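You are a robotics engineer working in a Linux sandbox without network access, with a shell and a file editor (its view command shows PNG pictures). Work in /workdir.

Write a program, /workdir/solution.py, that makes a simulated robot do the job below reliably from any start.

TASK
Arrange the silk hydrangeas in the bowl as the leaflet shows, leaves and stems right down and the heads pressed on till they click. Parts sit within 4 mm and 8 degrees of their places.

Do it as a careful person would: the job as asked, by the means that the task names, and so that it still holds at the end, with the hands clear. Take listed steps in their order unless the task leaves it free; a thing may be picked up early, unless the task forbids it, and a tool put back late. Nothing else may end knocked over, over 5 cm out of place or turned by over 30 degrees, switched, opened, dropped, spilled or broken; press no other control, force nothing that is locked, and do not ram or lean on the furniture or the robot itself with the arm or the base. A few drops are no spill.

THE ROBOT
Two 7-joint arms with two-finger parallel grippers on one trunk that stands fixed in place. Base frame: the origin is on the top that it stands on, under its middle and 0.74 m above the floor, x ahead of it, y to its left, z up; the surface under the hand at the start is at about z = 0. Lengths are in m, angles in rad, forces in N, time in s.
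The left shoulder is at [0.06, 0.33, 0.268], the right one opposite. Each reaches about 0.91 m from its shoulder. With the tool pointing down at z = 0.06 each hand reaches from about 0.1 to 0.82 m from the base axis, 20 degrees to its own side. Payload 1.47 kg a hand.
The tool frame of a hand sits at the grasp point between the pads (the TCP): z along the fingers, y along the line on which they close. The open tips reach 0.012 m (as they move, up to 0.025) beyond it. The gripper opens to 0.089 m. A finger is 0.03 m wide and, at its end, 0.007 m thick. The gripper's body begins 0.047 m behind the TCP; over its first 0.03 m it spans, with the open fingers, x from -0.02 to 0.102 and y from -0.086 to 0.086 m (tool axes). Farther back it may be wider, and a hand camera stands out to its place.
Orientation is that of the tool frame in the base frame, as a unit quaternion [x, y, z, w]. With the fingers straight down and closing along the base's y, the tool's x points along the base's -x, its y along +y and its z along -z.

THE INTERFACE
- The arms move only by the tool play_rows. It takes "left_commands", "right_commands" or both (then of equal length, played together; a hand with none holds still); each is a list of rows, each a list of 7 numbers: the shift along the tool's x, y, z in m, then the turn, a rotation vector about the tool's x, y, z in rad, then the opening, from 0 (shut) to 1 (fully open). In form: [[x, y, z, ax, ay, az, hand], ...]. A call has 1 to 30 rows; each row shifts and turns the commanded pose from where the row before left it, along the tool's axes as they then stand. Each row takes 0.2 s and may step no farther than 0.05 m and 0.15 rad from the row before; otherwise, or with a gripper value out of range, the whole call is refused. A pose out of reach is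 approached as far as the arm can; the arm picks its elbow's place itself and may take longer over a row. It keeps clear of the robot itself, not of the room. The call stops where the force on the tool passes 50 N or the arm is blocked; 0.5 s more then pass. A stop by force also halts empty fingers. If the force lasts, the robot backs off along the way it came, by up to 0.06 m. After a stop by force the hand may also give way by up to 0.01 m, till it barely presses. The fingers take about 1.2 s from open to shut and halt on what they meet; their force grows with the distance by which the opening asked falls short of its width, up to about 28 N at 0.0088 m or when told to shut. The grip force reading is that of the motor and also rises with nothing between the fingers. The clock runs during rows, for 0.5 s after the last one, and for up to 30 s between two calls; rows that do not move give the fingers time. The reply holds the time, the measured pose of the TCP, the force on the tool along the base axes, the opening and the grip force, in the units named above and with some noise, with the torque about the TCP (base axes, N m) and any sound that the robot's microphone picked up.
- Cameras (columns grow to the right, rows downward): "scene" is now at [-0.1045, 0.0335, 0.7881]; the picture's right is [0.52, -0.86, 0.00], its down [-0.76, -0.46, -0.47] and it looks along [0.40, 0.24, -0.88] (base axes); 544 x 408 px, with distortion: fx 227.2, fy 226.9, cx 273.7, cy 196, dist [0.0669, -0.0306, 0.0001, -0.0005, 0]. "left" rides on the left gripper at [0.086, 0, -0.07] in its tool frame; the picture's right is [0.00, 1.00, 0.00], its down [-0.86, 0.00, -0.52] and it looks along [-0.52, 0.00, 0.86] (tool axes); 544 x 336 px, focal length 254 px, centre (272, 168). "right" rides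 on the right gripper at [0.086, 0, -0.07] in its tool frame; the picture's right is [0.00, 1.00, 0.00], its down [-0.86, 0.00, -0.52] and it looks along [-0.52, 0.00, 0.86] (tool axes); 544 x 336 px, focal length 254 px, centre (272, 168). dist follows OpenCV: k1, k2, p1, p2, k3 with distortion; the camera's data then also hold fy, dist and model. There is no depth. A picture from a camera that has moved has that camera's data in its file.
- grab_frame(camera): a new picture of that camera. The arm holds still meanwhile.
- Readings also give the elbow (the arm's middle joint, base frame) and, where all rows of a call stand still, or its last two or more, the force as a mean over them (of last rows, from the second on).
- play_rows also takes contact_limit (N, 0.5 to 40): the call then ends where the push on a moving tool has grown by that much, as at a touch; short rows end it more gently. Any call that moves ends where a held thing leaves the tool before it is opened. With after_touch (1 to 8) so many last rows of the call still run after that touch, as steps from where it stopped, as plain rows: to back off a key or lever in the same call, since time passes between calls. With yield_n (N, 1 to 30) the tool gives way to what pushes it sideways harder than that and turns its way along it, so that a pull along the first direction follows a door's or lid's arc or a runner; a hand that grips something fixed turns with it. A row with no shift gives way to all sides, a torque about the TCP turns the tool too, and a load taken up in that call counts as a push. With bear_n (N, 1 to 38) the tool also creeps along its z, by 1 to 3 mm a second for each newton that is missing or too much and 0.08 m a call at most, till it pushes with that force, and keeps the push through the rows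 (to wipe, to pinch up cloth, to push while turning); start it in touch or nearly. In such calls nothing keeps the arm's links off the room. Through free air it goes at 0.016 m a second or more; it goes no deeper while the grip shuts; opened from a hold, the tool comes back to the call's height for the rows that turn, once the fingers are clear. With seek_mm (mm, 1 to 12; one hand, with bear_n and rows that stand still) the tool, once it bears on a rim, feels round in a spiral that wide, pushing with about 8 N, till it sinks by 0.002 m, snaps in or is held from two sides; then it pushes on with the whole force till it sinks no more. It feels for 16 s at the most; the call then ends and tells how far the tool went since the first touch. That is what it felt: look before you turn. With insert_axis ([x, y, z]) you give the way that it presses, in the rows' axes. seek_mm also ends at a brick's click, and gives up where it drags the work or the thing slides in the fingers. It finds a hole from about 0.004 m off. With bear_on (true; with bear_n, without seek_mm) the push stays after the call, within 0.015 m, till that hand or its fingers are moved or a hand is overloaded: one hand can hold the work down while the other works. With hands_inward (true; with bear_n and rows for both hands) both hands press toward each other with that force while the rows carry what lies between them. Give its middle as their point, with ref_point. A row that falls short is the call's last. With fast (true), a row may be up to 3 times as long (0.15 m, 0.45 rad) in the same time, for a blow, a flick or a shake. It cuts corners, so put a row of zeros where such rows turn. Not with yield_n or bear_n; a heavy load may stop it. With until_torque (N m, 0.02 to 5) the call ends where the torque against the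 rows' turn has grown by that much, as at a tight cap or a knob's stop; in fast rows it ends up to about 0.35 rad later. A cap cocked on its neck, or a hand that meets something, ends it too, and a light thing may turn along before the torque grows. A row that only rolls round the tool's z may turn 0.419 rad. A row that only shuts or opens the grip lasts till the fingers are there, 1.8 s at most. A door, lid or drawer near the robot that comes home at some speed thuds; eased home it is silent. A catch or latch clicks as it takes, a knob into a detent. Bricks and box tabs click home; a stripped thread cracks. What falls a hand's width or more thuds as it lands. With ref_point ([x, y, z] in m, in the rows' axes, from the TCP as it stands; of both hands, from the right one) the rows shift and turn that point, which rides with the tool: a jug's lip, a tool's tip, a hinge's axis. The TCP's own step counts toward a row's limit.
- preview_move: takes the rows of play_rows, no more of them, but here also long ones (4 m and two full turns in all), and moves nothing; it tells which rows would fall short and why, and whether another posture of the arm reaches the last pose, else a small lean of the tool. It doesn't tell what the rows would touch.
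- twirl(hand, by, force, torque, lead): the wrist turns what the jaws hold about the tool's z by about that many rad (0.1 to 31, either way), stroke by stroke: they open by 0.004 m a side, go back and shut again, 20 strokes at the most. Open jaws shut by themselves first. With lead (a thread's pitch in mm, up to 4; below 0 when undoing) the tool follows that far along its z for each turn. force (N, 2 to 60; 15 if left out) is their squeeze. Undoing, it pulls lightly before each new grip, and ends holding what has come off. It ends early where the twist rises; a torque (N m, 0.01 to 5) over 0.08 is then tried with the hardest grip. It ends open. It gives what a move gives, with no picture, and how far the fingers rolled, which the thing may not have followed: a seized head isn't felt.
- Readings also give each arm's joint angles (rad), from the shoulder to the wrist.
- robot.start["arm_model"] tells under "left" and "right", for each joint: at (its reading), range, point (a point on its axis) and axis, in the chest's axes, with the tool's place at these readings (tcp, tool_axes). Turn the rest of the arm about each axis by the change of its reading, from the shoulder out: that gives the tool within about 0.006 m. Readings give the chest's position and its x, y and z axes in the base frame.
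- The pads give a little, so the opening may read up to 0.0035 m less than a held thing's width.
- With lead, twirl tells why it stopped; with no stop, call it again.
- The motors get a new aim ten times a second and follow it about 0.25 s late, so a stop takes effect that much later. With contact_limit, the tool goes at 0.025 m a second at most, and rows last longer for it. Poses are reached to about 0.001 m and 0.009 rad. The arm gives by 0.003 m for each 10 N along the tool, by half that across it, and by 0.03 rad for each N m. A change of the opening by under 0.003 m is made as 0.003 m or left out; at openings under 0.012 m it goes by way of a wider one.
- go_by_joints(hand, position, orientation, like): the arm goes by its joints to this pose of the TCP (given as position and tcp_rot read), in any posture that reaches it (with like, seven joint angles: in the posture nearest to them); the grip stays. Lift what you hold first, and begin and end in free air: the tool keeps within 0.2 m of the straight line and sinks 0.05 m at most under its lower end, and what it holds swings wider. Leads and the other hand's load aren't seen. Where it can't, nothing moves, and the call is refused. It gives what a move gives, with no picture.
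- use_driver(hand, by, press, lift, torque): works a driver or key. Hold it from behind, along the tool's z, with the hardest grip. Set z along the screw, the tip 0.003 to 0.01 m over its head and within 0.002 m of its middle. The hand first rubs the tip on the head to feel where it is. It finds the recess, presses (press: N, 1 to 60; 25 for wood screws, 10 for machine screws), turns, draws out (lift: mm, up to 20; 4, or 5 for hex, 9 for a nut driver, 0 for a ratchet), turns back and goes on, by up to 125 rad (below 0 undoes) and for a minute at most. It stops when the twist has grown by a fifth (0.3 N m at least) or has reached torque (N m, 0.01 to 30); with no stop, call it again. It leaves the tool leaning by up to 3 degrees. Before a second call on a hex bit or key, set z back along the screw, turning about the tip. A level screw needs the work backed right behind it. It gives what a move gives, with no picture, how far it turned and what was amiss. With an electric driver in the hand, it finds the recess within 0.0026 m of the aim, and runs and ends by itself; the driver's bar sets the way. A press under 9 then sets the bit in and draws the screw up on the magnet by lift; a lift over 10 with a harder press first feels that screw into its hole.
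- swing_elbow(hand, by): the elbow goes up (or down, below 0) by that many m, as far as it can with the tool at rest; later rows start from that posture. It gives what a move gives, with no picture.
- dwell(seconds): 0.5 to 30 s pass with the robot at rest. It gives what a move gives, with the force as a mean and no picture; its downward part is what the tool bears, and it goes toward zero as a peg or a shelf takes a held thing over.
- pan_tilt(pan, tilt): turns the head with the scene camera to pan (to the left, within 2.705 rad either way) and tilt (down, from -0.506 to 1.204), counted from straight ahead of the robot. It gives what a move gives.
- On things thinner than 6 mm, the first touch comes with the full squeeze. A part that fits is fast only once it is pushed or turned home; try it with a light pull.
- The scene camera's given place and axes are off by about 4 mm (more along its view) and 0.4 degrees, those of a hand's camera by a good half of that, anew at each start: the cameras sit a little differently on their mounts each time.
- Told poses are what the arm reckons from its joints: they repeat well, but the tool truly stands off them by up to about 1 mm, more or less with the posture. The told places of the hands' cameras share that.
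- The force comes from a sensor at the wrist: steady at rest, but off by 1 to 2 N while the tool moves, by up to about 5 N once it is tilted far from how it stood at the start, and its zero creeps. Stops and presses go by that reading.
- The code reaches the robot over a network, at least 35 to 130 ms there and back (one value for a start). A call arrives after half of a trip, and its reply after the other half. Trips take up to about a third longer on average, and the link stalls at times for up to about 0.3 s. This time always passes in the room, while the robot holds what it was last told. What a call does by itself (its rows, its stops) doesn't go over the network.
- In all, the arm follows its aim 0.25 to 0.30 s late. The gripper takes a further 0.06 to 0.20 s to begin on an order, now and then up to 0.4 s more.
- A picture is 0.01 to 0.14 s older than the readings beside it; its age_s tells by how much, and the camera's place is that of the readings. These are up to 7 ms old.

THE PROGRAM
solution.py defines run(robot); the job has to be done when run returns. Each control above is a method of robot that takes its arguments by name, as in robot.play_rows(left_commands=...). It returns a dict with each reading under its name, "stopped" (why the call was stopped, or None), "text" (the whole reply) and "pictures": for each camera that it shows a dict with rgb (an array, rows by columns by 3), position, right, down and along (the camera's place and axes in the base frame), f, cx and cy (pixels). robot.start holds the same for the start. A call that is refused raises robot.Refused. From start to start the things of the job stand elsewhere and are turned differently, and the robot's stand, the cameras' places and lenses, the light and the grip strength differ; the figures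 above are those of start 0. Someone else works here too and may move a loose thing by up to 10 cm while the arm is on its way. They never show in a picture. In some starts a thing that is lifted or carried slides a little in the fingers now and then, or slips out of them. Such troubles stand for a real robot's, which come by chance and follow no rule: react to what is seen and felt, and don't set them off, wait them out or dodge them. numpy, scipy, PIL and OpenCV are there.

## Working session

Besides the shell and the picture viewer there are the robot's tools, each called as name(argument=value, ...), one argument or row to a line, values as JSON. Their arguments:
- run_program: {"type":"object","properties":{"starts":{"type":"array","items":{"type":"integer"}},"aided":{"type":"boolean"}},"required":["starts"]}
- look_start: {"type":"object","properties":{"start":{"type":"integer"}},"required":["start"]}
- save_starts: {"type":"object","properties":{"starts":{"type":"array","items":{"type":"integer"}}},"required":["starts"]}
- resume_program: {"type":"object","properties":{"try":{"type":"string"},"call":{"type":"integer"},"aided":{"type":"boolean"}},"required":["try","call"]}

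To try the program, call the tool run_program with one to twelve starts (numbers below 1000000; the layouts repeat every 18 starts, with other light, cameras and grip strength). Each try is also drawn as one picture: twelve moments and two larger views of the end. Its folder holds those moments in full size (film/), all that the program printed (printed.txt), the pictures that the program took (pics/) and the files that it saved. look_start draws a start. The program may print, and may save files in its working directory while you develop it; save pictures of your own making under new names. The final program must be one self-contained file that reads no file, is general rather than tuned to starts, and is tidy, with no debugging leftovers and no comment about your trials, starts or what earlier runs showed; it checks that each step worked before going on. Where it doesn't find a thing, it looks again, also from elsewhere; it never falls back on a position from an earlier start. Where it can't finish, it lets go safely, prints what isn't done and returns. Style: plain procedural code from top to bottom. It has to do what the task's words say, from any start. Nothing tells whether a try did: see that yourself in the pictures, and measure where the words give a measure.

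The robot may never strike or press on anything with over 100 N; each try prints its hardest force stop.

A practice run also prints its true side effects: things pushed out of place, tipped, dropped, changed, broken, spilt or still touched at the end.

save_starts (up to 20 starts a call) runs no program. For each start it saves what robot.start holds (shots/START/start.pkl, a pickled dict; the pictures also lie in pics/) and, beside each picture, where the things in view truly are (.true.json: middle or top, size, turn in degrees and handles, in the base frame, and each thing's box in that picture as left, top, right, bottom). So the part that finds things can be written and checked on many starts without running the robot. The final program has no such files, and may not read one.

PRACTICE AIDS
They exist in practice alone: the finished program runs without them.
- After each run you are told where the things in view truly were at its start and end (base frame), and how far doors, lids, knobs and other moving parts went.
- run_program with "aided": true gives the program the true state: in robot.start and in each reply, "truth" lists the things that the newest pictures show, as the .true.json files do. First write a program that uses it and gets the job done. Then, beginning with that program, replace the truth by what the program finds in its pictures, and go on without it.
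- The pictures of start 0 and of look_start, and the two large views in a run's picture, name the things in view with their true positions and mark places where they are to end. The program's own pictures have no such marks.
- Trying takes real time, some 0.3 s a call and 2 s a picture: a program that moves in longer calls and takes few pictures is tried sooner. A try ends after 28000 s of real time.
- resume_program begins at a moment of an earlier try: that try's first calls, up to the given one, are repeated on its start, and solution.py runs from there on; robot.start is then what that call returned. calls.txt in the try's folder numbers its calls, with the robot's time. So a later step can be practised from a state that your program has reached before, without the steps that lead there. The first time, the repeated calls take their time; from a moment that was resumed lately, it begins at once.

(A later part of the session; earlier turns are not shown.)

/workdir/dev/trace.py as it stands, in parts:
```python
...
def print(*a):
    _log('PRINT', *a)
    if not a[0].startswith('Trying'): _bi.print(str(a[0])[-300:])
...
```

run_program(
  starts=[54,55,56,58,60,62,64,65,66,67,69,71],
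  aided=true,
)

```text
start 54: the program ran to its end; ended at 830 s after 585 calls; force stops 0; side effects: none; picture: runs/017_start54/film.png
truly, at the start (base frame, m): hydrangea leaf middle [0.407, 0.05, 0.027], turned -1.0 degrees; hydrangea leaf middle [0.373, -0.032, 0.038], turned -180.0 degrees; hydrangea leaf middle [0.373, -0.096, 0.038], turned -180.0 degrees; hydrangea leaf middle [0.261, 0.032, 0.038], turned -180.0 degrees; hydrangea leaf middle [0.261, -0.032, 0.038], turned -180.0 degrees; hydrangea leaf middle [0.244, -0.133, 0.019], turned 30.0 degrees; long stem middle [0.402, 0.098, 0.07], turned -90.0 degrees; short stem middle [0.222, 0.098, 0.052], turned -90.0 degrees; short stem middle [0.252, 0.098, 0.052], turned -90.0 degrees; short stem middle [0.282, 0.098, 0.052], turned -90.0 degrees; short stem middle [0.312, 0.098, 0.052], turned -90.0 degrees; short stem middle [0.342, 0.098, 0.052], turned -90.0 degrees; short stem middle [0.372, 0.098, 0.052], turned -90.0 degrees; pink hydrangea head middle [0.322, 0.583, 0.049], turned -90.0 degrees; white hydrangea head middle [0.242, 0.663, 0.049], turned -90.0 degrees; blue hydrangea head middle [0.402, 0.583, 0.049], turned -90.0 degrees
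truly, at the end (base frame, m): hydrangea leaf middle [0.399, 0.347, 0.074], turned 30.0 degrees; hydrangea leaf middle [0.297, 0.406, 0.074], turned 90.0 degrees; hydrangea leaf middle [0.297, 0.171, 0.074], turned -90.0 degrees; hydrangea leaf middle [0.195, 0.229, 0.074], turned -150.0 degrees; hydrangea leaf middle [0.195, 0.347, 0.074], turned 150.0 degrees; hydrangea leaf middle [0.399, 0.229, 0.074], turned -30.0 degrees; long stem middle [0.297, 0.288, 0.099], turned -90.0 degrees; short stem middle [0.327, 0.236, 0.081], turned -119.0 degrees; short stem middle [0.267, 0.237, 0.081], turned -61.0 degrees; short stem middle [0.357, 0.288, 0.081], turned -150.0 degrees; short stem middle [0.237, 0.288, 0.081], turned -45.0 degrees; pink hydrangea head middle [0.298, 0.288, 0.165], turned -106.0 degrees; white hydrangea head middle [0.237, 0.288, 0.129], turned -106.0 degrees; blue hydrangea head middle [0.267, 0.341, 0.129], turned -60.0 degrees; white hydrangea head middle [0.327, 0.34, 0.129], turned -90.0 degrees; blue hydrangea head middle [0.267, 0.237, 0.129], turned -129.0 degrees
The arrangement is complete.

start 55: the program ran to its end; ended at 719 s after 512 calls; force stops 0; side effects: none; picture: runs/017_start55/film.png
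truly, at the start (base frame, m): hydrangea leaf middle [0.373, 0.032, 0.038], turned -180.0 degrees; hydrangea leaf middle [0.373, -0.032, 0.038], turned -180.0 degrees; hydrangea leaf middle [0.373, -0.096, 0.038], turned -180.0 degrees; hydrangea leaf middle [0.261, 0.032, 0.038], turned -180.0 degrees; hydrangea leaf middle [0.261, -0.032, 0.038], turned -180.0 degrees; hydrangea leaf middle [0.261, -0.096, 0.038], turned -180.0 degrees; long stem middle [0.402, 0.098, 0.07], turned -90.0 degrees; short stem middle [0.312, 0.098, 0.052], turned -90.0 degrees; short stem middle [0.342, 0.098, 0.052], turned -90.0 degrees; short stem middle [0.372, 0.098, 0.052], turned -90.0 degrees; pink hydrangea head middle [0.322, 0.583, 0.049], turned -90.0 degrees; blue hydrangea head middle [0.402, 0.583, 0.049], turned -90.0 degrees; white hydrangea head middle [0.322, 0.663, 0.049], turned -90.0 degrees; white hydrangea head middle [0.322, 0.503, 0.049], turned -90.0 degrees; flower bowl middle [0.297, 0.288, 0.046], turned -90.0 degrees; leaflet middle [0.627, 0.356, 0.133], turned -90.0 degrees
truly, at the end (base frame, m): hydrangea leaf middle [0.399, 0.23, 0.074], turned -30.0 degrees; hydrangea leaf middle [0.297, 0.406, 0.074], turned 90.0 degrees; hydrangea leaf middle [0.399, 0.347, 0.074], turned 30.0 degrees; hydrangea leaf middle [0.195, 0.229, 0.074], turned -150.0 degrees; hydrangea leaf middle [0.195, 0.347, 0.074], turned 150.0 degrees; hydrangea leaf middle [0.297, 0.17, 0.074], turned -90.0 degrees; long stem middle [0.297, 0.288, 0.099], turned -90.0 degrees; short stem middle [0.327, 0.236, 0.081], turned -118.0 degrees; short stem middle [0.267, 0.236, 0.081], turned -60.0 degrees; short stem middle [0.237, 0.288, 0.081], turned -30.0 degrees; short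 stem middle [0.357, 0.288, 0.081], turned 30.0 degrees; pink hydrangea head middle [0.297, 0.288, 0.165], turned -90.0 degrees; white hydrangea head middle [0.237, 0.288, 0.129], turned -90.0 degrees; blue hydrangea head middle [0.267, 0.34, 0.129], turned -60.0 degrees; white hydrangea head middle [0.325, 0.342, 0.129], turned -90.0 degrees; blue hydrangea head middle [0.266, 0.236, 0.129], turned -120.0 degrees
The arrangement is complete.

start 56: the program ran to its end; ended at 708 s after 508 calls; force stops 0; side effects: none; picture: runs/017_start56/film.png
truly, at the start (base frame, m): hydrangea leaf middle [0.373, 0.032, 0.038], turned 180.0 degrees; hydrangea leaf middle [0.373, -0.032, 0.038], turned 180.0 degrees; hydrangea leaf middle [0.373, -0.096, 0.038], turned 180.0 degrees; hydrangea leaf middle [0.261, 0.032, 0.038], turned 180.0 degrees; hydrangea leaf middle [0.261, -0.032, 0.038], turned 180.0 degrees; hydrangea leaf middle [0.261, -0.096, 0.038], turned 180.0 degrees; long stem middle [0.402, 0.098, 0.07], turned -90.0 degrees; short stem middle [0.312, 0.098, 0.052], turned -90.0 degrees; short stem middle [0.342, 0.098, 0.052], turned -90.0 degrees; short stem middle [0.372, 0.098, 0.052], turned -90.0 degrees; pink hydrangea head middle [0.322, 0.583, 0.049], turned -90.0 degrees; blue hydrangea head middle [0.402, 0.583, 0.049], turned -90.0 degrees; white hydrangea head middle [0.322, 0.663, 0.049], turned -90.0 degrees; white hydrangea head middle [0.322, 0.503, 0.049], turned -90.0 degrees; blue hydrangea head middle [0.242, 0.583, 0.049], turned -90.0 degrees; leaflet middle [0.63, 0.348, 0.133], turned -90.0 degrees
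truly, at the end (base frame, m): hydrangea leaf middle [0.399, 0.23, 0.074], turned -30.0 degrees; hydrangea leaf middle [0.297, 0.405, 0.074], turned 90.0 degrees; hydrangea leaf middle [0.399, 0.347, 0.074], turned 30.0 degrees; hydrangea leaf middle [0.195, 0.346, 0.074], turned 150.0 degrees; hydrangea leaf middle [0.196, 0.229, 0.074], turned -150.0 degrees; hydrangea leaf middle [0.298, 0.17, 0.074], turned -90.0 degrees; long stem middle [0.297, 0.288, 0.099], turned -89.0 degrees; short stem middle [0.237, 0.287, 0.081], turned -29.0 degrees; short stem middle [0.327, 0.236, 0.081], turned 15.0 degrees; short stem middle [0.267, 0.236, 0.081], turned -61.0 degrees; short stem middle [0.358, 0.288, 0.081], turned -149.0 degrees; pink hydrangea head middle [0.297, 0.288, 0.165], turned -90.0 degrees; white hydrangea head middle [0.327, 0.34, 0.129], turned -89.0 degrees; blue hydrangea head middle [0.358, 0.288, 0.129], turned 0.0 degrees; white hydrangea head middle [0.237, 0.288, 0.129], turned -89.0 degrees; blue hydrangea head middle [0.267, 0.236, 0.129], turned -119.0 degrees
The arrangement is complete.

start 58: the program ran to its end; ended at 684 s after 498 calls; force stops 0; side effects: none; picture: runs/017_start58/film.png
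truly, at the start (base frame, m): hydrangea leaf middle [0.373, 0.032, 0.038], turned -180.0 degrees; hydrangea leaf middle [0.373, -0.032, 0.038], turned -180.0 degrees; hydrangea leaf middle [0.486, -0.053, 0.023], turned -103.0 degrees; hydrangea leaf middle [0.261, 0.032, 0.038], turned -180.0 degrees; hydrangea leaf middle [0.261, -0.032, 0.038], turned -180.0 degrees; hydrangea leaf middle [0.261, -0.096, 0.038], turned -180.0 degrees; long stem middle [0.402, 0.098, 0.07], turned -90.0 degrees; short stem middle [0.222, 0.098, 0.052], turned -90.0 degrees; short stem middle [0.252, 0.098, 0.052], turned -90.0 degrees; short stem middle [0.282, 0.098, 0.052], turned -90.0 degrees; short stem middle [0.312, 0.098, 0.052], turned -90.0 degrees; short stem middle [0.342, 0.098, 0.052], turned -90.0 degrees; short stem middle [0.372, 0.098, 0.052], turned -90.0 degrees; pink hydrangea head middle [0.322, 0.583, 0.049], turned -90.0 degrees; blue hydrangea head middle [0.402, 0.583, 0.049], turned -90.0 degrees; white hydrangea head middle [0.322, 0.663, 0.049], turned -90.0 degrees
truly, at the end (base frame, m): hydrangea leaf middle [0.195, 0.229, 0.074], turned -150.0 degrees; hydrangea leaf middle [0.195, 0.347, 0.074], turned 150.0 degrees; hydrangea leaf middle [0.399, 0.23, 0.074], turned -30.0 degrees; hydrangea leaf middle [0.297, 0.406, 0.074], turned 90.0 degrees; hydrangea leaf middle [0.297, 0.17, 0.074], turned -90.0 degrees; hydrangea leaf middle [0.399, 0.347, 0.074], turned 30.0 degrees; long stem middle [0.297, 0.288, 0.099], turned -90.0 degrees; short stem middle [0.237, 0.288, 0.081], turned -149.0 degrees; short stem middle [0.327, 0.236, 0.081], turned -51.0 degrees; short stem middle [0.267, 0.236, 0.081], turned -62.0 degrees; short stem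 middle [0.357, 0.288, 0.081], turned 127.0 degrees; pink hydrangea head middle [0.297, 0.288, 0.165], turned -90.0 degrees; white hydrangea head middle [0.327, 0.34, 0.129], turned -75.0 degrees; blue hydrangea head middle [0.267, 0.34, 0.129], turned -60.0 degrees; white hydrangea head middle [0.237, 0.288, 0.129], turned -99.0 degrees; blue hydrangea head middle [0.267, 0.236, 0.129], turned -121.0 degrees
The arrangement is complete.

start 60: the program ran to its end; ended at 709 s after 492 calls; force stops 0; side effects: none; picture: runs/017_start60/film.png
truly, at the start (base frame, m): hydrangea leaf middle [0.482, 0.067, 0.016], turned 3.0 degrees; hydrangea leaf middle [0.482, -0.058, 0.023], turned -97.0 degrees; hydrangea leaf middle [0.373, -0.096, 0.038], turned -180.0 degrees; hydrangea leaf middle [0.261, 0.032, 0.038], turned -180.0 degrees; hydrangea leaf middle [0.261, -0.032, 0.038], turned -180.0 degrees; hydrangea leaf middle [0.261, -0.096, 0.038], turned -180.0 degrees; long stem middle [0.402, 0.098, 0.07], turned -90.0 degrees; short stem middle [0.222, 0.098, 0.052], turned -90.0 degrees; short stem middle [0.252, 0.098, 0.052], turned -90.0 degrees; short stem middle [0.282, 0.098, 0.052], turned -90.0 degrees; short stem middle [0.312, 0.098, 0.052], turned -90.0 degrees; short stem middle [0.342, 0.098, 0.052], turned -90.0 degrees; short stem middle [0.372, 0.098, 0.052], turned -90.0 degrees; pink hydrangea head middle [0.322, 0.583, 0.049], turned -90.0 degrees; white hydrangea head middle [0.242, 0.663, 0.049], turned -90.0 degrees; blue hydrangea head middle [0.402, 0.583, 0.049], turned -90.0 degrees
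truly, at the end (base frame, m): hydrangea leaf middle [0.399, 0.229, 0.074], turned -30.0 degrees; hydrangea leaf middle [0.399, 0.347, 0.074], turned 30.0 degrees; hydrangea leaf middle [0.297, 0.171, 0.074], turned -90.0 degrees; hydrangea leaf middle [0.196, 0.347, 0.074], turned 150.0 degrees; hydrangea leaf middle [0.195, 0.23, 0.074], turned -150.0 degrees; hydrangea leaf middle [0.298, 0.406, 0.074], turned 90.0 degrees; long stem middle [0.297, 0.289, 0.099], turned -91.0 degrees; short stem middle [0.357, 0.288, 0.081], turned -44.0 degrees; short stem middle [0.327, 0.236, 0.081], turned -119.0 degrees; short stem middle [0.266, 0.237, 0.081], turned -61.0 degrees; short stem middle [0.237, 0.288, 0.081], turned -30.0 degrees; pink hydrangea head middle [0.297, 0.289, 0.165], turned -91.0 degrees; white hydrangea head middle [0.327, 0.34, 0.129], turned -90.0 degrees; blue hydrangea head middle [0.357, 0.288, 0.129], turned 180.0 degrees; white hydrangea head middle [0.237, 0.288, 0.129], turned -90.0 degrees; blue hydrangea head middle [0.267, 0.342, 0.129], turned -60.0 degrees
The arrangement is complete.

start 62: the program ran to its end; ended at 788 s after 576 calls; force stops 0; side effects: none; picture: runs/017_start62/film.png
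truly, at the start (base frame, m): hydrangea leaf middle [0.48, 0.016, 0.016], turned -160.0 degrees; hydrangea leaf middle [0.373, -0.032, 0.038], turned -180.0 degrees; hydrangea leaf middle [0.373, -0.096, 0.038], turned -180.0 degrees; hydrangea leaf middle [0.261, 0.032, 0.038], turned -180.0 degrees; hydrangea leaf middle [0.261, -0.032, 0.038], turned -180.0 degrees; hydrangea leaf middle [0.218, -0.123, 0.009], turned 141.0 degrees; long stem middle [0.402, 0.098, 0.07], turned -90.0 degrees; short stem middle [0.222, 0.098, 0.052], turned -90.0 degrees; short stem middle [0.252, 0.098, 0.052], turned -90.0 degrees; short stem middle [0.282, 0.098, 0.052], turned -90.0 degrees; short stem middle [0.312, 0.098, 0.052], turned -90.0 degrees; short stem middle [0.342, 0.098, 0.052], turned -90.0 degrees; short stem middle [0.372, 0.098, 0.052], turned -90.0 degrees; pink hydrangea head middle [0.322, 0.583, 0.049], turned -90.0 degrees; white hydrangea head middle [0.242, 0.663, 0.049], turned -90.0 degrees; blue hydrangea head middle [0.402, 0.583, 0.049], turned -90.0 degrees
truly, at the end (base frame, m): hydrangea leaf middle [0.195, 0.347, 0.074], turned 150.0 degrees; hydrangea leaf middle [0.399, 0.23, 0.074], turned -30.0 degrees; hydrangea leaf middle [0.297, 0.171, 0.074], turned -90.0 degrees; hydrangea leaf middle [0.195, 0.229, 0.074], turned -150.0 degrees; hydrangea leaf middle [0.297, 0.406, 0.074], turned 90.0 degrees; hydrangea leaf middle [0.399, 0.347, 0.074], turned 30.0 degrees; long stem middle [0.297, 0.288, 0.099], turned -90.0 degrees; short stem middle [0.237, 0.288, 0.081], turned -53.0 degrees; short stem middle [0.357, 0.288, 0.081], turned -30.0 degrees; short stem middle [0.327, 0.236, 0.081], turned -53.0 degrees; short stem middle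 [0.267, 0.236, 0.081], turned -87.0 degrees; pink hydrangea head middle [0.297, 0.288, 0.165], turned -90.0 degrees; white hydrangea head middle [0.327, 0.341, 0.129], turned -90.0 degrees; blue hydrangea head middle [0.267, 0.34, 0.129], turned -47.0 degrees; white hydrangea head middle [0.237, 0.289, 0.129], turned -90.0 degrees; blue hydrangea head middle [0.267, 0.236, 0.129], turned -121.0 degrees
The arrangement is complete.

start 64: the program ran to its end; ended at 703 s after 511 calls; force stops 0; side effects: none; picture: runs/017_start64/film.png
truly, at the start (base frame, m): hydrangea leaf middle [0.373, 0.032, 0.038], turned -180.0 degrees; hydrangea leaf middle [0.373, -0.032, 0.038], turned -180.0 degrees; hydrangea leaf middle [0.477, -0.043, 0.023], turned 65.0 degrees; hydrangea leaf middle [0.261, 0.032, 0.038], turned -180.0 degrees; hydrangea leaf middle [0.261, -0.032, 0.038], turned -180.0 degrees; hydrangea leaf middle [0.261, -0.096, 0.038], turned -180.0 degrees; long stem middle [0.402, 0.098, 0.07], turned -90.0 degrees; short stem middle [0.222, 0.098, 0.052], turned -90.0 degrees; short stem middle [0.252, 0.098, 0.052], turned -90.0 degrees; short stem middle [0.282, 0.098, 0.052], turned -90.0 degrees; short stem middle [0.312, 0.098, 0.052], turned -90.0 degrees; short stem middle [0.342, 0.098, 0.052], turned -90.0 degrees; short stem middle [0.372, 0.098, 0.052], turned -90.0 degrees; pink hydrangea head middle [0.322, 0.583, 0.049], turned -90.0 degrees; white hydrangea head middle [0.242, 0.663, 0.049], turned -90.0 degrees; blue hydrangea head middle [0.402, 0.583, 0.049], turned -90.0 degrees
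truly, at the end (base frame, m): hydrangea leaf middle [0.399, 0.346, 0.074], turned 30.0 degrees; hydrangea leaf middle [0.297, 0.405, 0.074], turned 90.0 degrees; hydrangea leaf middle [0.399, 0.229, 0.074], turned -30.0 degrees; hydrangea leaf middle [0.195, 0.347, 0.074], turned 150.0 degrees; hydrangea leaf middle [0.195, 0.229, 0.074], turned -150.0 degrees; hydrangea leaf middle [0.297, 0.17, 0.074], turned -90.0 degrees; long stem middle [0.296, 0.288, 0.099], turned -89.0 degrees; short stem middle [0.326, 0.236, 0.081], turned -29.0 degrees; short stem middle [0.267, 0.236, 0.081], turned -119.0 degrees; short stem middle [0.236, 0.288, 0.081], turned 0.0 degrees; short stem middle [0.356, 0.288, 0.081], turned -150.0 degrees; pink hydrangea head middle [0.296, 0.288, 0.165], turned -89.0 degrees; white hydrangea head middle [0.327, 0.34, 0.129], turned -90.0 degrees; blue hydrangea head middle [0.267, 0.34, 0.129], turned -60.0 degrees; white hydrangea head middle [0.236, 0.288, 0.129], turned -90.0 degrees; blue hydrangea head middle [0.267, 0.236, 0.129], turned -119.0 degrees
The arrangement is complete.

start 65: the program ran to its end; ended at 751 s after 524 calls; force stops 0; side effects: none; picture: runs/017_start65/film.png
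truly, at the start (base frame, m): hydrangea leaf middle [0.373, 0.032, 0.038], turned -180.0 degrees; hydrangea leaf middle [0.477, 0.003, 0.016], turned -174.0 degrees; hydrangea leaf middle [0.373, -0.096, 0.038], turned -180.0 degrees; hydrangea leaf middle [0.261, 0.032, 0.038], turned -180.0 degrees; hydrangea leaf middle [0.261, -0.032, 0.038], turned -180.0 degrees; hydrangea leaf middle [0.261, -0.096, 0.038], turned -180.0 degrees; long stem middle [0.402, 0.098, 0.07], turned -90.0 degrees; short stem middle [0.222, 0.098, 0.052], turned -90.0 degrees; short stem middle [0.282, 0.098, 0.052], turned -90.0 degrees; short stem middle [0.312, 0.098, 0.052], turned -90.0 degrees; short stem middle [0.342, 0.098, 0.052], turned -90.0 degrees; short stem middle [0.372, 0.098, 0.052], turned -90.0 degrees; pink hydrangea head middle [0.322, 0.583, 0.049], turned -90.0 degrees; white hydrangea head middle [0.242, 0.663, 0.049], turned -90.0 degrees; blue hydrangea head middle [0.402, 0.583, 0.049], turned -90.0 degrees; white hydrangea head middle [0.322, 0.663, 0.049], turned -90.0 degrees
truly, at the end (base frame, m): hydrangea leaf middle [0.398, 0.229, 0.074], turned -30.0 degrees; hydrangea leaf middle [0.195, 0.347, 0.074], turned 150.0 degrees; hydrangea leaf middle [0.398, 0.346, 0.074], turned 30.0 degrees; hydrangea leaf middle [0.194, 0.23, 0.074], turned -150.0 degrees; hydrangea leaf middle [0.297, 0.406, 0.074], turned 90.0 degrees; hydrangea leaf middle [0.295, 0.171, 0.074], turned -90.0 degrees; long stem middle [0.296, 0.288, 0.099], turned -91.0 degrees; short stem middle [0.326, 0.236, 0.081], turned -89.0 degrees; short stem middle [0.266, 0.236, 0.081], turned -119.0 degrees; short stem middle [0.236, 0.289, 0.081], turned -124.0 degrees;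 short stem middle [0.356, 0.288, 0.081], turned -91.0 degrees; pink hydrangea head middle [0.296, 0.288, 0.165], turned -90.0 degrees; white hydrangea head middle [0.326, 0.34, 0.129], turned -91.0 degrees; blue hydrangea head middle [0.267, 0.34, 0.129], turned -60.0 degrees; white hydrangea head middle [0.237, 0.289, 0.129], turned -91.0 degrees; blue hydrangea head middle [0.266, 0.236, 0.129], turned -121.0 degrees
The arrangement is complete.

start 66: the program ran to its end; ended at 713 s after 518 calls; force stops 0; side effects: none; picture: runs/017_start66/film.png
truly, at the start (base frame, m): hydrangea leaf middle [0.501, -0.005, 0.015], turned -46.0 degrees; hydrangea leaf middle [0.373, -0.032, 0.038], turned -180.0 degrees; hydrangea leaf middle [0.373, -0.096, 0.038], turned -180.0 degrees; hydrangea leaf middle [0.261, 0.032, 0.038], turned -180.0 degrees; hydrangea leaf middle [0.261, -0.032, 0.038], turned -180.0 degrees; hydrangea leaf middle [0.261, -0.096, 0.038], turned -180.0 degrees; long stem middle [0.402, 0.098, 0.07], turned -90.0 degrees; short stem middle [0.252, 0.098, 0.052], turned -90.0 degrees; short stem middle [0.312, 0.098, 0.052], turned -90.0 degrees; short stem middle [0.342, 0.098, 0.052], turned -90.0 degrees; short stem middle [0.372, 0.098, 0.052], turned -90.0 degrees; pink hydrangea head middle [0.322, 0.583, 0.049], turned -90.0 degrees; blue hydrangea head middle [0.402, 0.583, 0.049], turned -90.0 degrees; white hydrangea head middle [0.322, 0.663, 0.049], turned -90.0 degrees; white hydrangea head middle [0.322, 0.503, 0.049], turned -90.0 degrees; leaflet middle [0.629, 0.343, 0.133], turned -91.0 degrees
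truly, at the end (base frame, m): hydrangea leaf middle [0.399, 0.229, 0.074], turned -30.0 degrees; hydrangea leaf middle [0.297, 0.406, 0.074], turned 90.0 degrees; hydrangea leaf middle [0.399, 0.347, 0.074], turned 30.0 degrees; hydrangea leaf middle [0.195, 0.347, 0.074], turned 150.0 degrees; hydrangea leaf middle [0.195, 0.229, 0.074], turned -150.0 degrees; hydrangea leaf middle [0.297, 0.17, 0.074], turned -90.0 degrees; long stem middle [0.297, 0.288, 0.099], turned -89.0 degrees; short stem middle [0.327, 0.236, 0.081], turned -120.0 degrees; short stem middle [0.267, 0.236, 0.081], turned -61.0 degrees; short stem middle [0.237, 0.288, 0.081], turned -150.0 degrees; short stem middle [0.357, 0.288, 0.081], turned -31.0 degrees; pink hydrangea head middle [0.297, 0.288, 0.165], turned -90.0 degrees; white hydrangea head middle [0.327, 0.34, 0.129], turned -97.0 degrees; blue hydrangea head middle [0.266, 0.342, 0.129], turned -60.0 degrees; white hydrangea head middle [0.237, 0.288, 0.129], turned -90.0 degrees; blue hydrangea head middle [0.267, 0.236, 0.129], turned -128.0 degrees
The arrangement is complete.

start 67: the program ran to its end; ended at 693 s after 510 calls; force stops 0; side effects: none; picture: runs/017_start67/film.png
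truly, at the start (base frame, m): hydrangea leaf middle [0.373, 0.032, 0.038], turned -180.0 degrees; hydrangea leaf middle [0.373, -0.032, 0.038], turned -180.0 degrees; hydrangea leaf middle [0.373, -0.096, 0.038], turned -180.0 degrees; hydrangea leaf middle [0.261, 0.032, 0.038], turned -180.0 degrees; hydrangea leaf middle [0.261, -0.032, 0.038], turned -180.0 degrees; hydrangea leaf middle [0.251, -0.115, 0.023], turned -7.0 degrees; long stem middle [0.402, 0.098, 0.07], turned -90.0 degrees; short stem middle [0.222, 0.098, 0.052], turned -90.0 degrees; short stem middle [0.252, 0.098, 0.052], turned -90.0 degrees; short stem middle [0.282, 0.098, 0.052], turned -90.0 degrees; short stem middle [0.312, 0.098, 0.052], turned -90.0 degrees; short stem middle [0.342, 0.098, 0.052], turned -90.0 degrees; short stem middle [0.372, 0.098, 0.052], turned -90.0 degrees; pink hydrangea head middle [0.322, 0.583, 0.049], turned -90.0 degrees; blue hydrangea head middle [0.402, 0.583, 0.049], turned -90.0 degrees; white hydrangea head middle [0.322, 0.663, 0.049], turned -90.0 degrees
truly, at the end (base frame, m): hydrangea leaf middle [0.399, 0.347, 0.074], turned 30.0 degrees; hydrangea leaf middle [0.297, 0.406, 0.074], turned 90.0 degrees; hydrangea leaf middle [0.297, 0.17, 0.074], turned -90.0 degrees; hydrangea leaf middle [0.195, 0.346, 0.074], turned 150.0 degrees; hydrangea leaf middle [0.195, 0.229, 0.074], turned -150.0 degrees; hydrangea leaf middle [0.399, 0.23, 0.074], turned -30.0 degrees; long stem middle [0.297, 0.288, 0.099], turned -90.0 degrees; short stem middle [0.237, 0.288, 0.081], turned -149.0 degrees; short stem middle [0.327, 0.236, 0.081], turned -119.0 degrees; short stem middle [0.267, 0.236, 0.081], turned -60.0 degrees; short stem middle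 [0.356, 0.288, 0.081], turned -45.0 degrees; pink hydrangea head middle [0.297, 0.288, 0.165], turned -90.0 degrees; white hydrangea head middle [0.327, 0.34, 0.129], turned -90.0 degrees; blue hydrangea head middle [0.267, 0.34, 0.129], turned -60.0 degrees; white hydrangea head middle [0.237, 0.288, 0.129], turned -89.0 degrees; blue hydrangea head middle [0.267, 0.236, 0.129], turned -120.0 degrees
The arrangement is complete.

start 69: the program ran to its end; ended at 690 s after 512 calls; force stops 0; side effects: none; picture: runs/017_start69/film.png
truly, at the start (base frame, m): hydrangea leaf middle [0.488, 0.037, 0.016], turned 146.0 degrees; hydrangea leaf middle [0.373, -0.032, 0.038], turned -180.0 degrees; hydrangea leaf middle [0.373, -0.096, 0.038], turned -180.0 degrees; hydrangea leaf middle [0.261, 0.032, 0.038], turned -180.0 degrees; hydrangea leaf middle [0.261, -0.032, 0.038], turned -180.0 degrees; hydrangea leaf middle [0.261, -0.096, 0.038], turned -180.0 degrees; long stem middle [0.402, 0.098, 0.07], turned -90.0 degrees; short stem middle [0.222, 0.098, 0.052], turned -90.0 degrees; short stem middle [0.252, 0.098, 0.052], turned -90.0 degrees; short stem middle [0.282, 0.098, 0.052], turned -90.0 degrees; short stem middle [0.312, 0.098, 0.052], turned -90.0 degrees; short stem middle [0.342, 0.098, 0.052], turned -90.0 degrees; short stem middle [0.372, 0.098, 0.052], turned -90.0 degrees; pink hydrangea head middle [0.322, 0.583, 0.049], turned -90.0 degrees; white hydrangea head middle [0.242, 0.663, 0.049], turned -90.0 degrees; blue hydrangea head middle [0.402, 0.583, 0.049], turned -90.0 degrees
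truly, at the end (base frame, m): hydrangea leaf middle [0.399, 0.229, 0.074], turned -30.0 degrees; hydrangea leaf middle [0.297, 0.406, 0.074], turned 90.0 degrees; hydrangea leaf middle [0.399, 0.347, 0.074], turned 30.0 degrees; hydrangea leaf middle [0.195, 0.346, 0.074], turned 150.0 degrees; hydrangea leaf middle [0.195, 0.229, 0.074], turned -150.0 degrees; hydrangea leaf middle [0.297, 0.171, 0.074], turned -90.0 degrees; long stem middle [0.297, 0.288, 0.099], turned -90.0 degrees; short stem middle [0.357, 0.288, 0.081], turned -149.0 degrees; short stem middle [0.327, 0.237, 0.081], turned -59.0 degrees; short stem middle [0.267, 0.236, 0.081], turned -61.0 degrees; short stem middle [0.237, 0.288, 0.081], turned -29.0 degrees; pink hydrangea head middle [0.296, 0.288, 0.165], turned -90.0 degrees; white hydrangea head middle [0.327, 0.34, 0.129], turned -90.0 degrees; blue hydrangea head middle [0.265, 0.34, 0.129], turned -61.0 degrees; white hydrangea head middle [0.237, 0.288, 0.129], turned -90.0 degrees; blue hydrangea head middle [0.267, 0.236, 0.129], turned -120.0 degrees
The arrangement is complete.

start 71: the program ran to its end; ended at 766 s after 542 calls; force stops 0; side effects: none; picture: runs/017_start71/film.png
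truly, at the start (base frame, m): hydrangea leaf middle [0.373, 0.032, 0.038], turned -180.0 degrees; hydrangea leaf middle [0.485, -0.023, 0.023], turned -90.0 degrees; hydrangea leaf middle [0.373, -0.096, 0.038], turned 180.0 degrees; hydrangea leaf middle [0.261, 0.032, 0.038], turned 180.0 degrees; hydrangea leaf middle [0.261, -0.032, 0.038], turned 180.0 degrees; hydrangea leaf middle [0.261, -0.096, 0.038], turned 180.0 degrees; long stem middle [0.402, 0.098, 0.07], turned -90.0 degrees; short stem middle [0.312, 0.098, 0.052], turned -90.0 degrees; short stem middle [0.342, 0.098, 0.052], turned -90.0 degrees; short stem middle [0.372, 0.098, 0.052], turned -90.0 degrees; pink hydrangea head middle [0.322, 0.583, 0.049], turned -90.0 degrees; white hydrangea head middle [0.242, 0.663, 0.049], turned -90.0 degrees; blue hydrangea head middle [0.402, 0.583, 0.049], turned -90.0 degrees; white hydrangea head middle [0.322, 0.663, 0.049], turned -90.0 degrees; blue hydrangea head middle [0.242, 0.503, 0.049], turned -90.0 degrees; white hydrangea head middle [0.322, 0.503, 0.049], turned -90.0 degrees
truly, at the end (base frame, m): hydrangea leaf middle [0.399, 0.346, 0.074], turned 30.0 degrees; hydrangea leaf middle [0.399, 0.229, 0.074], turned -30.0 degrees; hydrangea leaf middle [0.297, 0.17, 0.074], turned -90.0 degrees; hydrangea leaf middle [0.196, 0.229, 0.074], turned -150.0 degrees; hydrangea leaf middle [0.195, 0.347, 0.074], turned 150.0 degrees; hydrangea leaf middle [0.297, 0.405, 0.074], turned 90.0 degrees; long stem middle [0.297, 0.288, 0.099], turned -89.0 degrees; short stem middle [0.237, 0.288, 0.081], turned -29.0 degrees; short stem middle [0.327, 0.236, 0.081], turned -60.0 degrees; short stem middle [0.267, 0.236, 0.081], turned -84.0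 degrees; short stem middle [0.358, 0.288, 0.081], turned -150.0 degrees; pink hydrangea head middle [0.297, 0.288, 0.165], turned -90.0 degrees; white hydrangea head middle [0.327, 0.34, 0.129], turned -90.0 degrees; blue hydrangea head middle [0.267, 0.34, 0.129], turned -60.0 degrees; white hydrangea head middle [0.237, 0.288, 0.129], turned -77.0 degrees; blue hydrangea head middle [0.267, 0.236, 0.129], turned -120.0 degrees
The arrangement is complete.
```

```bash
cd /workdir; rm -rf /tmp/src_017; cp -r src /tmp/src_017; for r in runs/017_*; do echo == $r; grep -E "Trying|REFUSED|BOWL\?|SET_DOWN| play | swing " $r/out.txt | grep -v "snap" | cut -c1-190; done
```

```text
== runs/017_start54
 236.1 PRINT Trying again: the leaf shifted in the fingers.
 406.6   play travel left False {} [-0.9  0.1  3.   0.1 -0.5  0.3] [ 0.2 -0.1  0.4] []
 587.0   play draw_back left False {} [-2.4 -1.1  2.3  0.  -0.  -0.1] [ 0.1 -0.1  0.4] []
== runs/017_start55
 134.4 PRINT Trying again: the leaf shifted in the fingers.
 262.5   play draw_back left False {} [ 2.5 -0.7  2.2 -0.1 -0.1  0. ] [-0.2  0.2  0.1] []
 304.3   play draw_back left False {} [-2.4 -0.7  2.5  0.   0.1  0. ] [ 0.   0.  -0.1] []
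 453.9   play draw_back left False {} [-1.6 -0.9  2.7  0.1 -0.2  0. ] [0.  0.7 0.2] []
== runs/017_start56
 104.5   play draw_back left False {} [-1.2 -0.7  2.9  0.3 -0.  -0. ] [0.9 0.7 0. ] []
 173.2   play draw_back left False {} [ 1.4 -1.7  2.9  0.1  0.4 -0.2] [ 0.3  0.8 -0.1] []
 208.2   play draw_back left False {} [ 1.2  1.6  3.1 -0.   0.5  0. ] [-0.2  0.5 -0.3] []
 425.6 PRINT Trying again: the short stem shifted in the fingers.
 445.6   play draw_back left False {} [-1.8 -1.   2.2 -0.1  0.1  0. ] [0.3 0.3 0.4] []
== runs/017_start58
  72.2   play draw_back left False {} [-0.9  0.5  2.9 -0.3 -0.3  0.2] [-0.1 -0.3 -0.1] []
 171.3   play draw_back left False {} [ 0.5 -2.   3.  -0.1  0.4 -0. ] [-0.3 -0.3 -0.4] []
 206.6   play draw_back left False {} [ 1.6  1.2  2.8 -0.5  0.1  0. ] [-0.2 -0.2 -0.4] []
 241.6   play draw_back left False {} [ 2.1 -1.   2.3  0.1  0.7 -0.1] [-0.3  0.  -0.2] []
 282.6   play draw_back left False {} [-1.6 -1.   3.1 -0.  -0.7 -0. ] [-0.1  0.1 -0.6] []
 314.5   play draw_back left False {} [0.7 2.5 2.2 0.1 0.3 0. ] [ 0.   0.  -0.2] []
 458.0   play draw_back left False {} [ 0.1 -1.2  2.9  0.4  0.1  0.1] [ 0.1 -0.1 -0.3] []
== runs/017_start60
 188.6   play travel left False {} [-0.2 -0.7  3.1  0.3 -0.1 -0.2] [ 0.1 -0.3  0.7] []
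 295.0   play draw_back left False {} [-2.6  0.5  1.7  0.   0.   0. ] [ 0.4 -0.1  0.4] []
== runs/017_start62
  78.9   play travel left False {} [-1.4  1.2  2.8  0.2 -0.4  0.3] [-0.4  0.2  0.1] []
 101.5   play draw_back left False {} [-0.9 -1.2  2.6  0.2 -0.1  0.3] [0.1 0.  0.4] []
 115.5 PRINT Trying again: the leaf slipped out of the left hand.
 118.2   play make_way left False {} [ 1.4  5.1  1.5  0.1 -0.2  0.4] [0.  0.3 0.3] []
 209.1   play draw_back left False {} [ 1.5 -1.7  2.5  0.3 -0.3  0.1] [-0.4  0.  -0.6] []
 218.4   play pick_up right False {'contact_limit': 5} [ 0.8 -0.1 -9.7  0.1  0.1 -0.1] [-0.4 -0.2  0.8] []
 300.9 PRINT Trying again: the left hand cannot reach that far.
 356.4   play draw_back left False {} [ 1.6  0.5  2.5  0.4  0.2 -0. ] [-0.8 -0.1 -0.2] []
 540.0   play draw_back left False {} [-2.4  0.3  2.3  0.3 -0.1  0. ] [-0.2  0.1  0.1] []
 568.8   play draw_back left False {} [-1.1 -2.6  2.1 -0.2  0.  -0. ] [-0.3 -0.3  0.2] []
== runs/017_start64
 104.4   play draw_back left False {} [-1.9 -1.6  2.6 -0.1  0.1  0. ] [-0.2 -0.3  0. ] []
 172.3   play draw_back left False {} [ 1.4 -2.7  1.5  0.   0.   0. ] [ 0.3 -0.5  0.4] []
 203.9   play draw_back left False {} [ 1.3  1.1  2.5 -0.3  0.2  0.1] [ 0.3 -0.5  0.2] []
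 278.7   play draw_back left False {} [-2.7 -0.8  2.8  0.2 -0.2 -0.1] [ 0.3 -0.6  0.2] []
== runs/017_start65
 278.6 PRINT Trying again: the long stem shifted in the fingers.
 424.8   play draw_back left False {} [-1.8  0.6  3.1 -0.4 -0.   0. ] [-0.3 -0.3  0. ] []
 494.8 PRINT Trying again: the short stem shifted in the fingers.
== runs/017_start66
 106.1   play draw_back left False {} [-1.4 -1.2  2.8  0.3 -0.1 -0. ] [-0.1  0.  -0.1] []
 174.0   play draw_back left False {} [ 1.1 -2.7  2.2  0.1  0.4 -0. ] [-0.1  0.1 -0.5] []
 214.0   play pick_up right False {'contact_limit': 5} [-0.1  0.9 -5.  -0.2  0.1  0.1] [-0.6 -0.5  0.4] []
 266.2   play draw_back left False {} [ 2.  -0.2  2.4  0.1  0.2 -0. ] [-0.5  0.  -0.2] []
 308.0   play draw_back left False {} [-3.1 -0.6  3.   0.1 -0.2  0. ] [-0.3  0.  -0.1] []
 339.8   play draw_back left False {} [-0.3 -2.4  2.2  0.3 -0.5  0. ] [-0.3 -0.1 -0.3] []
== runs/017_start67
 203.2   play draw_back left False {} [ 1.2  1.3  2.4 -0.   0.6  0. ] [ 0.1  0.  -0.3] []
 278.5   play draw_back left False {} [-1.5 -0.8  2.8 -0.1 -0.2 -0. ] [ 0.1 -0.3 -0.4] []
 298.2 PRINT Trying again: the short stem shifted in the fingers.
 405.2   play draw_back left False {} [-1.8  0.5  2.7 -0.4  0.1 -0. ] [ 0.   0.1 -0.4] []
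 452.2 PRINT Trying again: the short stem shifted in the fingers.
== runs/017_start69
 109.5   play travel left False {} [-0.5 -0.1  3.3  0.2 -0.7 -0. ] [ 0.   0.3 -0.2] []
 172.0   play draw_back left False {} [ 0.3 -1.4  2.8  0.5  0.  -0.2] [ 0.4  0.2 -0.1] []
 278.0   play draw_back left False {} [-2.  -0.9  2.8  0.  -0.1  0. ] [0.3 0.2 0.2] []
 327.0 PRINT Trying again: the short stem shifted in the fingers.
 433.8   play draw_back left False {} [-2.2  0.2  3.2  0.3 -0.2 -0. ] [ 0.3  0.4 -0.3] []
 453.3 PRINT Trying again: the short stem shifted in the fingers.
 472.4   play draw_back left False {} [-0.8 -2.1  2.3  0.3 -0.1  0. ] [0.6 0.3 0.1] []
 576.5   play travel left False {} [-0.9  0.8 -3.   0.2 -0.3 -0.2] [0.2 0.2 0.1] []
== runs/017_start71
 305.8   play draw_back left False {} [ 2.4 -0.4  1.9 -0.1  0.3  0.1] [ 0.1  0.  -0.1] []
 348.6   play draw_back left False {} [-1.8 -0.3  3.4  0.2 -0.6  0.1] [ 0.1 -0.1 -0.4] []
 460.4 PRINT Trying again: the short stem shifted in the fingers.
 538.8   play draw_back left False {} [-1.5 -0.4  2.7  0.3 -0.1 -0. ] [-0.3 -0.2  0.1] []
```

View /workdir/runs/017_start54/film.png

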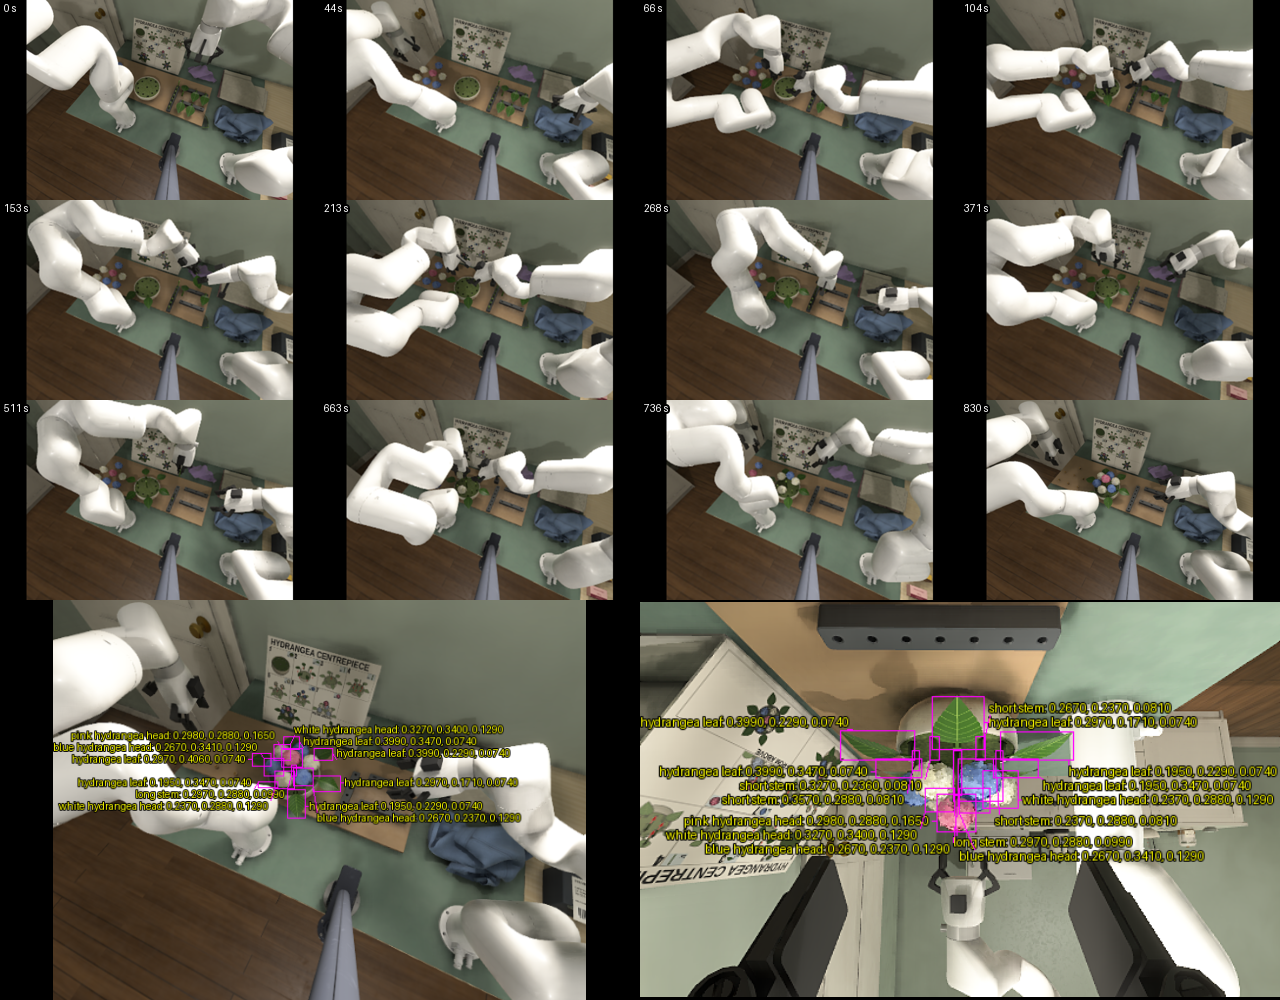

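```bash
cd /workdir; python3 - <<'EOF'
import re,glob,numpy as np
E=[];S=[];R=[];SE=[]
for f in sorted(glob.glob('runs/017_*/out.txt')):
    name=None
    for l in open(f):
        if 'PICK' in l: name=l.split('PICK ')[1].split(' (')[0]
        if ' sink 5 ' in l: s=float(l.split('high ')[1].split()[0])
        if ' ease ' in l:
            n=[float(x) for x in re.findall(r'-?\d+\.\d*',l.split('high')[1])]
            E.append((name,s,*n[:7]))
        if ' sink ' in l and 'head' in name: S.append((f[9:16],name,l.strip()))
        if ' seat ' in l and 'False' in l: print(f,l.strip())
for nm in ('leaf','long stem','short stem'):
    a=np.array([e[1:] for e in E if e[0]==nm]); print(nm,len(a),'caught',(a[:,0]>2.2).sum(),'end high',a[:,1].min(),np.median(a[:,1]),a[:,1].max(),'xy max',np.hypot(a[:,2],a[:,3]).max().round(1),'tilt',np.median(a[:,4]),a[:,4].max(),'side F',np.hypot(a[:,5],a[:,6]).max().round(1),'Fz',a[:,7].min(),a[:,7].max())
from collections import Counter
print(Counter((l.split('sink ')[1].split()[0],'True' in l.split('[')[0]) for _,_,l in S))
for x in S:
    if ' sink 30' in x[2] or (' sink 22' in x[2] and 'False' in x[2].split('[')[0]): print(*x)
EOF
sed -n '/^ 10[0-9]/,/^ 16[0-9]/p' runs/017_start62/out.txt | cut -c1-170; sed -n '/^ 29[0-9]/,/^ 31[0-9]/p' runs/017_start62/out.txt | cut -c1-170
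```

```text
leaf 72 caught 7 end high -0.9 0.45 1.2 xy max 2.4 tilt 0.4 0.9 side F 2.2 Fz 5.9 9.9
long stem 12 caught 0 end high -0.8 0.15000000000000002 0.9 xy max 3.0 tilt 0.4 0.6 side F 0.8 Fz 7.7 9.4
short stem 72 caught 1 end high -1.0 0.0 1.5 xy max 2.5 tilt 0.4 1.0 side F 1.8 Fz 6.1 9.9
Counter({('left', False): 84, ('7', False): 80, ('22', True): 80, ('7', True): 4})
 101.5   play draw_back left False {} [-0.9 -1.2  2.6  0.2 -0.1  0.3] [0.1 0.  0.4] []
 101.5    seat leaf True v23 0.73 [-0.   0.3  0.8  0.5  2.1  0.2] ERR [1.5 1.1 0.8] tilt 0.0/3
 101.5 PICK leaf ('left', 0, 0, [377.0, -32.0, 51.0], 'tilt 4')
 107.0    refit pick_up v24 1 0.69 [ 0.8  0.2 -0.1 -0.5 -0.4  0.1] ERR [-0.4 -0.2 -1.5] tilt 3.1/4
 107.0    refit pick_up v24 5 0.74 [ 0.1  0.   0.1 -0.  -0.2 -0.1] ERR [ 0.4 -0.1 -1.3] tilt 3.4/4
 111.6    close left True 10.8 28.1 [ 0.1 -0.7  0.4]
 115.5 PRINT Trying again: the leaf slipped out of the left hand.
 115.5 survey [434.9  61.8 268.2] view 25 cpu 11
 118.2   play make_way left False {} [ 1.4  5.1  1.5  0.1 -0.2  0.4] [0.  0.3 0.3] []
 132.4    found leaf 0.82 [337.2  61.   32.1] 151 ERR [ 1.1  0.1 -1.1] tilt 150.6/150
 132.4 PICK leaf ('left', 0, 0, [266.0, -32.0, 51.0], 'tilt 4')
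 142.0    refit pick_up v29 1 0.72 [ 0.8  0.5 -0.1 -0.2  0.2 -0.4] ERR [ 0.3 -0.2 -1.7] tilt 4.2/4
 142.0    refit pick_up v29 5 0.80 [ 0.1  0.1  0.1 -0.   0.2 -0.2] ERR [ 1.1  0.1 -1.5] tilt 4.2/4
 146.8    close left True 11.2 28.1 [-0.3  0.2  0.3]
 163.2    hold inspect v32 3 0.80 [-3.2  0.6  0.   0.7  6.5 -0.1] ERR [ 0.4 -0.1 -0.9] tilt 6.4/7
```

```bash
cd /workdir; python3 - <<'EOF'
import re,glob,numpy as np
for f in sorted(glob.glob('runs/017_*/out.txt')+glob.glob('runs/013_*/out.txt')):
    name=None; out=''
    for l in open(f):
        if 'PICK' in l: name=l.split('PICK ')[1].split(' (')[0]; out+=' '+name.split()[-1][0]
        if ' hold ' in l:
            v=np.array([float(x) for x in l.split('[')[1].split(']')[0].split()])
            big=np.linalg.norm(v[:3])>2.2 or np.linalg.norm(v[3:])>4
            w=l.split()[2][0]
            if big: out+='[%s%.0f/%.0f]'%(w,np.linalg.norm(v[:3]),np.linalg.norm(v[3:]))
        if 'slipped' in l: out+='DROP'
    print(f[5:16],out)
EOF
grep -n -B2 -A3 "left the" runs/017_start62/printed.txt runs/017_start62/calls.txt | head -20; grep -n "11[0-9]\.[0-9]" runs/017_start62/calls.txt | cut -c1-200
```

```text
013_start10  l l l l[i3/5] l l[i4/3] s s s s s s s[i2/3] h[i18/44][h24/54][i17/33]DROP h[i14/31][h15/31][i13/29]DROP h[i3/1] h h h[i2/3][i5/10][h3/0] h h[i6/9]DROP h N h h
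013_start11  l[i4/7] l l l l l s s s s s s s h h h h h h h
013_start12  l l l l l[i3/1] l[i4/2] s s s[i3/2] s s s s h[i12/27][h17/37][i4/5] h[i2/0] h h h h[i2/0] h
013_start13  l l l[i3/2] lDROP l[i2/1] l l l l l l l l l l l l l l l l
013_start15  l[i3/4] l l[i3/1] l l l[i3/1][p2/4][i4/9] s s s s s s s[i3/1] h h[i3/1] h h h h h
013_start17  l[i23/47] l l l l[i5/5] l s s s s s s s[i2/2] h[i4/0] h[i3/0] h h h h h
013_start36  l l l[i2/5] l[p3/6][i2/4] l[i21/40][i3/1][i2/4] l s s[i2/1] s s[i2/1] s[i2/1] s[i2/2] s[i3/4] h h h h[i2/0] h h h
013_start39  l l l l l l s s s s s[i3/2] s s h h[i2/0] h h h h h
013_start4/  l l l l l l s s[i3/1] s s s s s h h[i3/0] h h h h h
013_start6/  l[i15/29] l[p3/2] l[i3/3] l[i4/4] l[i4/1] l s s s s s[i2/1] s s h[i18/43][h20/45][i6/2] h h h[i3/1] h[i3/1] h[i3/0] h[i3/0]
013_start8/  l[i3/4][i3/6] l l l l[i2/3] l l l l l l l l l l l l l l l l
013_start9/  l l l l l[i2/1] l s s s s[i3/2] s s s h h h h h h h
017_start54  l[i4/6] l l[i23/43] l[i2/0] l l s s s s s[i4/3] s s h[i4/0] h h h h h h[i2/1]
017_start55  l l l l l l s s s s s s s h[i2/0] h[i3/0] h h h[i2/0] h h
017_start56  l l l l l l s s[i2/0] s s s s[i3/2][p2/1] s h[i3/0] h[i3/1] h h h h h
017_start58  l l l l l l s s s s s s s h h[i3/0] h h h h h[i2/0]
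017_start60  l l l l l l s s s s s s s h h[i3/0] h h h h h
017_start62  l l lDROP l[i3/7] l l[i3/3][i3/1] l s s s s s s s h h h h h[i3/0] h[i3/0] h
017_start64  l l l l l l s s s s s s s h[i2/0] h[i3/1] h h h h h
017_start65  l[i7/3] l l[i3/1] l[i3/1] l[i3/2] l[i2/2] s[i2/1][p2/0] s[i3/3] s s[i3/0] s[i4/1][p4/4] s s h h[i3/1] h[i2/1] h h[i3/1] h h[i3/0]
017_start66  l l l[i2/3] l l l s s s s s s s h[i2/0] h[i3/0] h h h[i2/0] h[i3/1] h
017_start67  l l l[i3/1] l[i3/1] l l s s[i2/1][p3/1] s[i2/0] s s s s[i3/4] h h[i3/0] h[i2/0] h h h h
017_start69  l l l l l l s s s s s s s h h h h h h h
017_start71  l l l[i2/1] l l[i3/2] l[i19/43] s[i3/1] s s s s[i2/0] s s h h[i3/0] h[i3/0] h[i2/0] h h h
72:72 110.2 s play_rows
73:73 111.6 s play_rows
74:74 113.6 s play_rows
75:75 115.5 s go_by_joints
76:76 118.2 s play_rows
```

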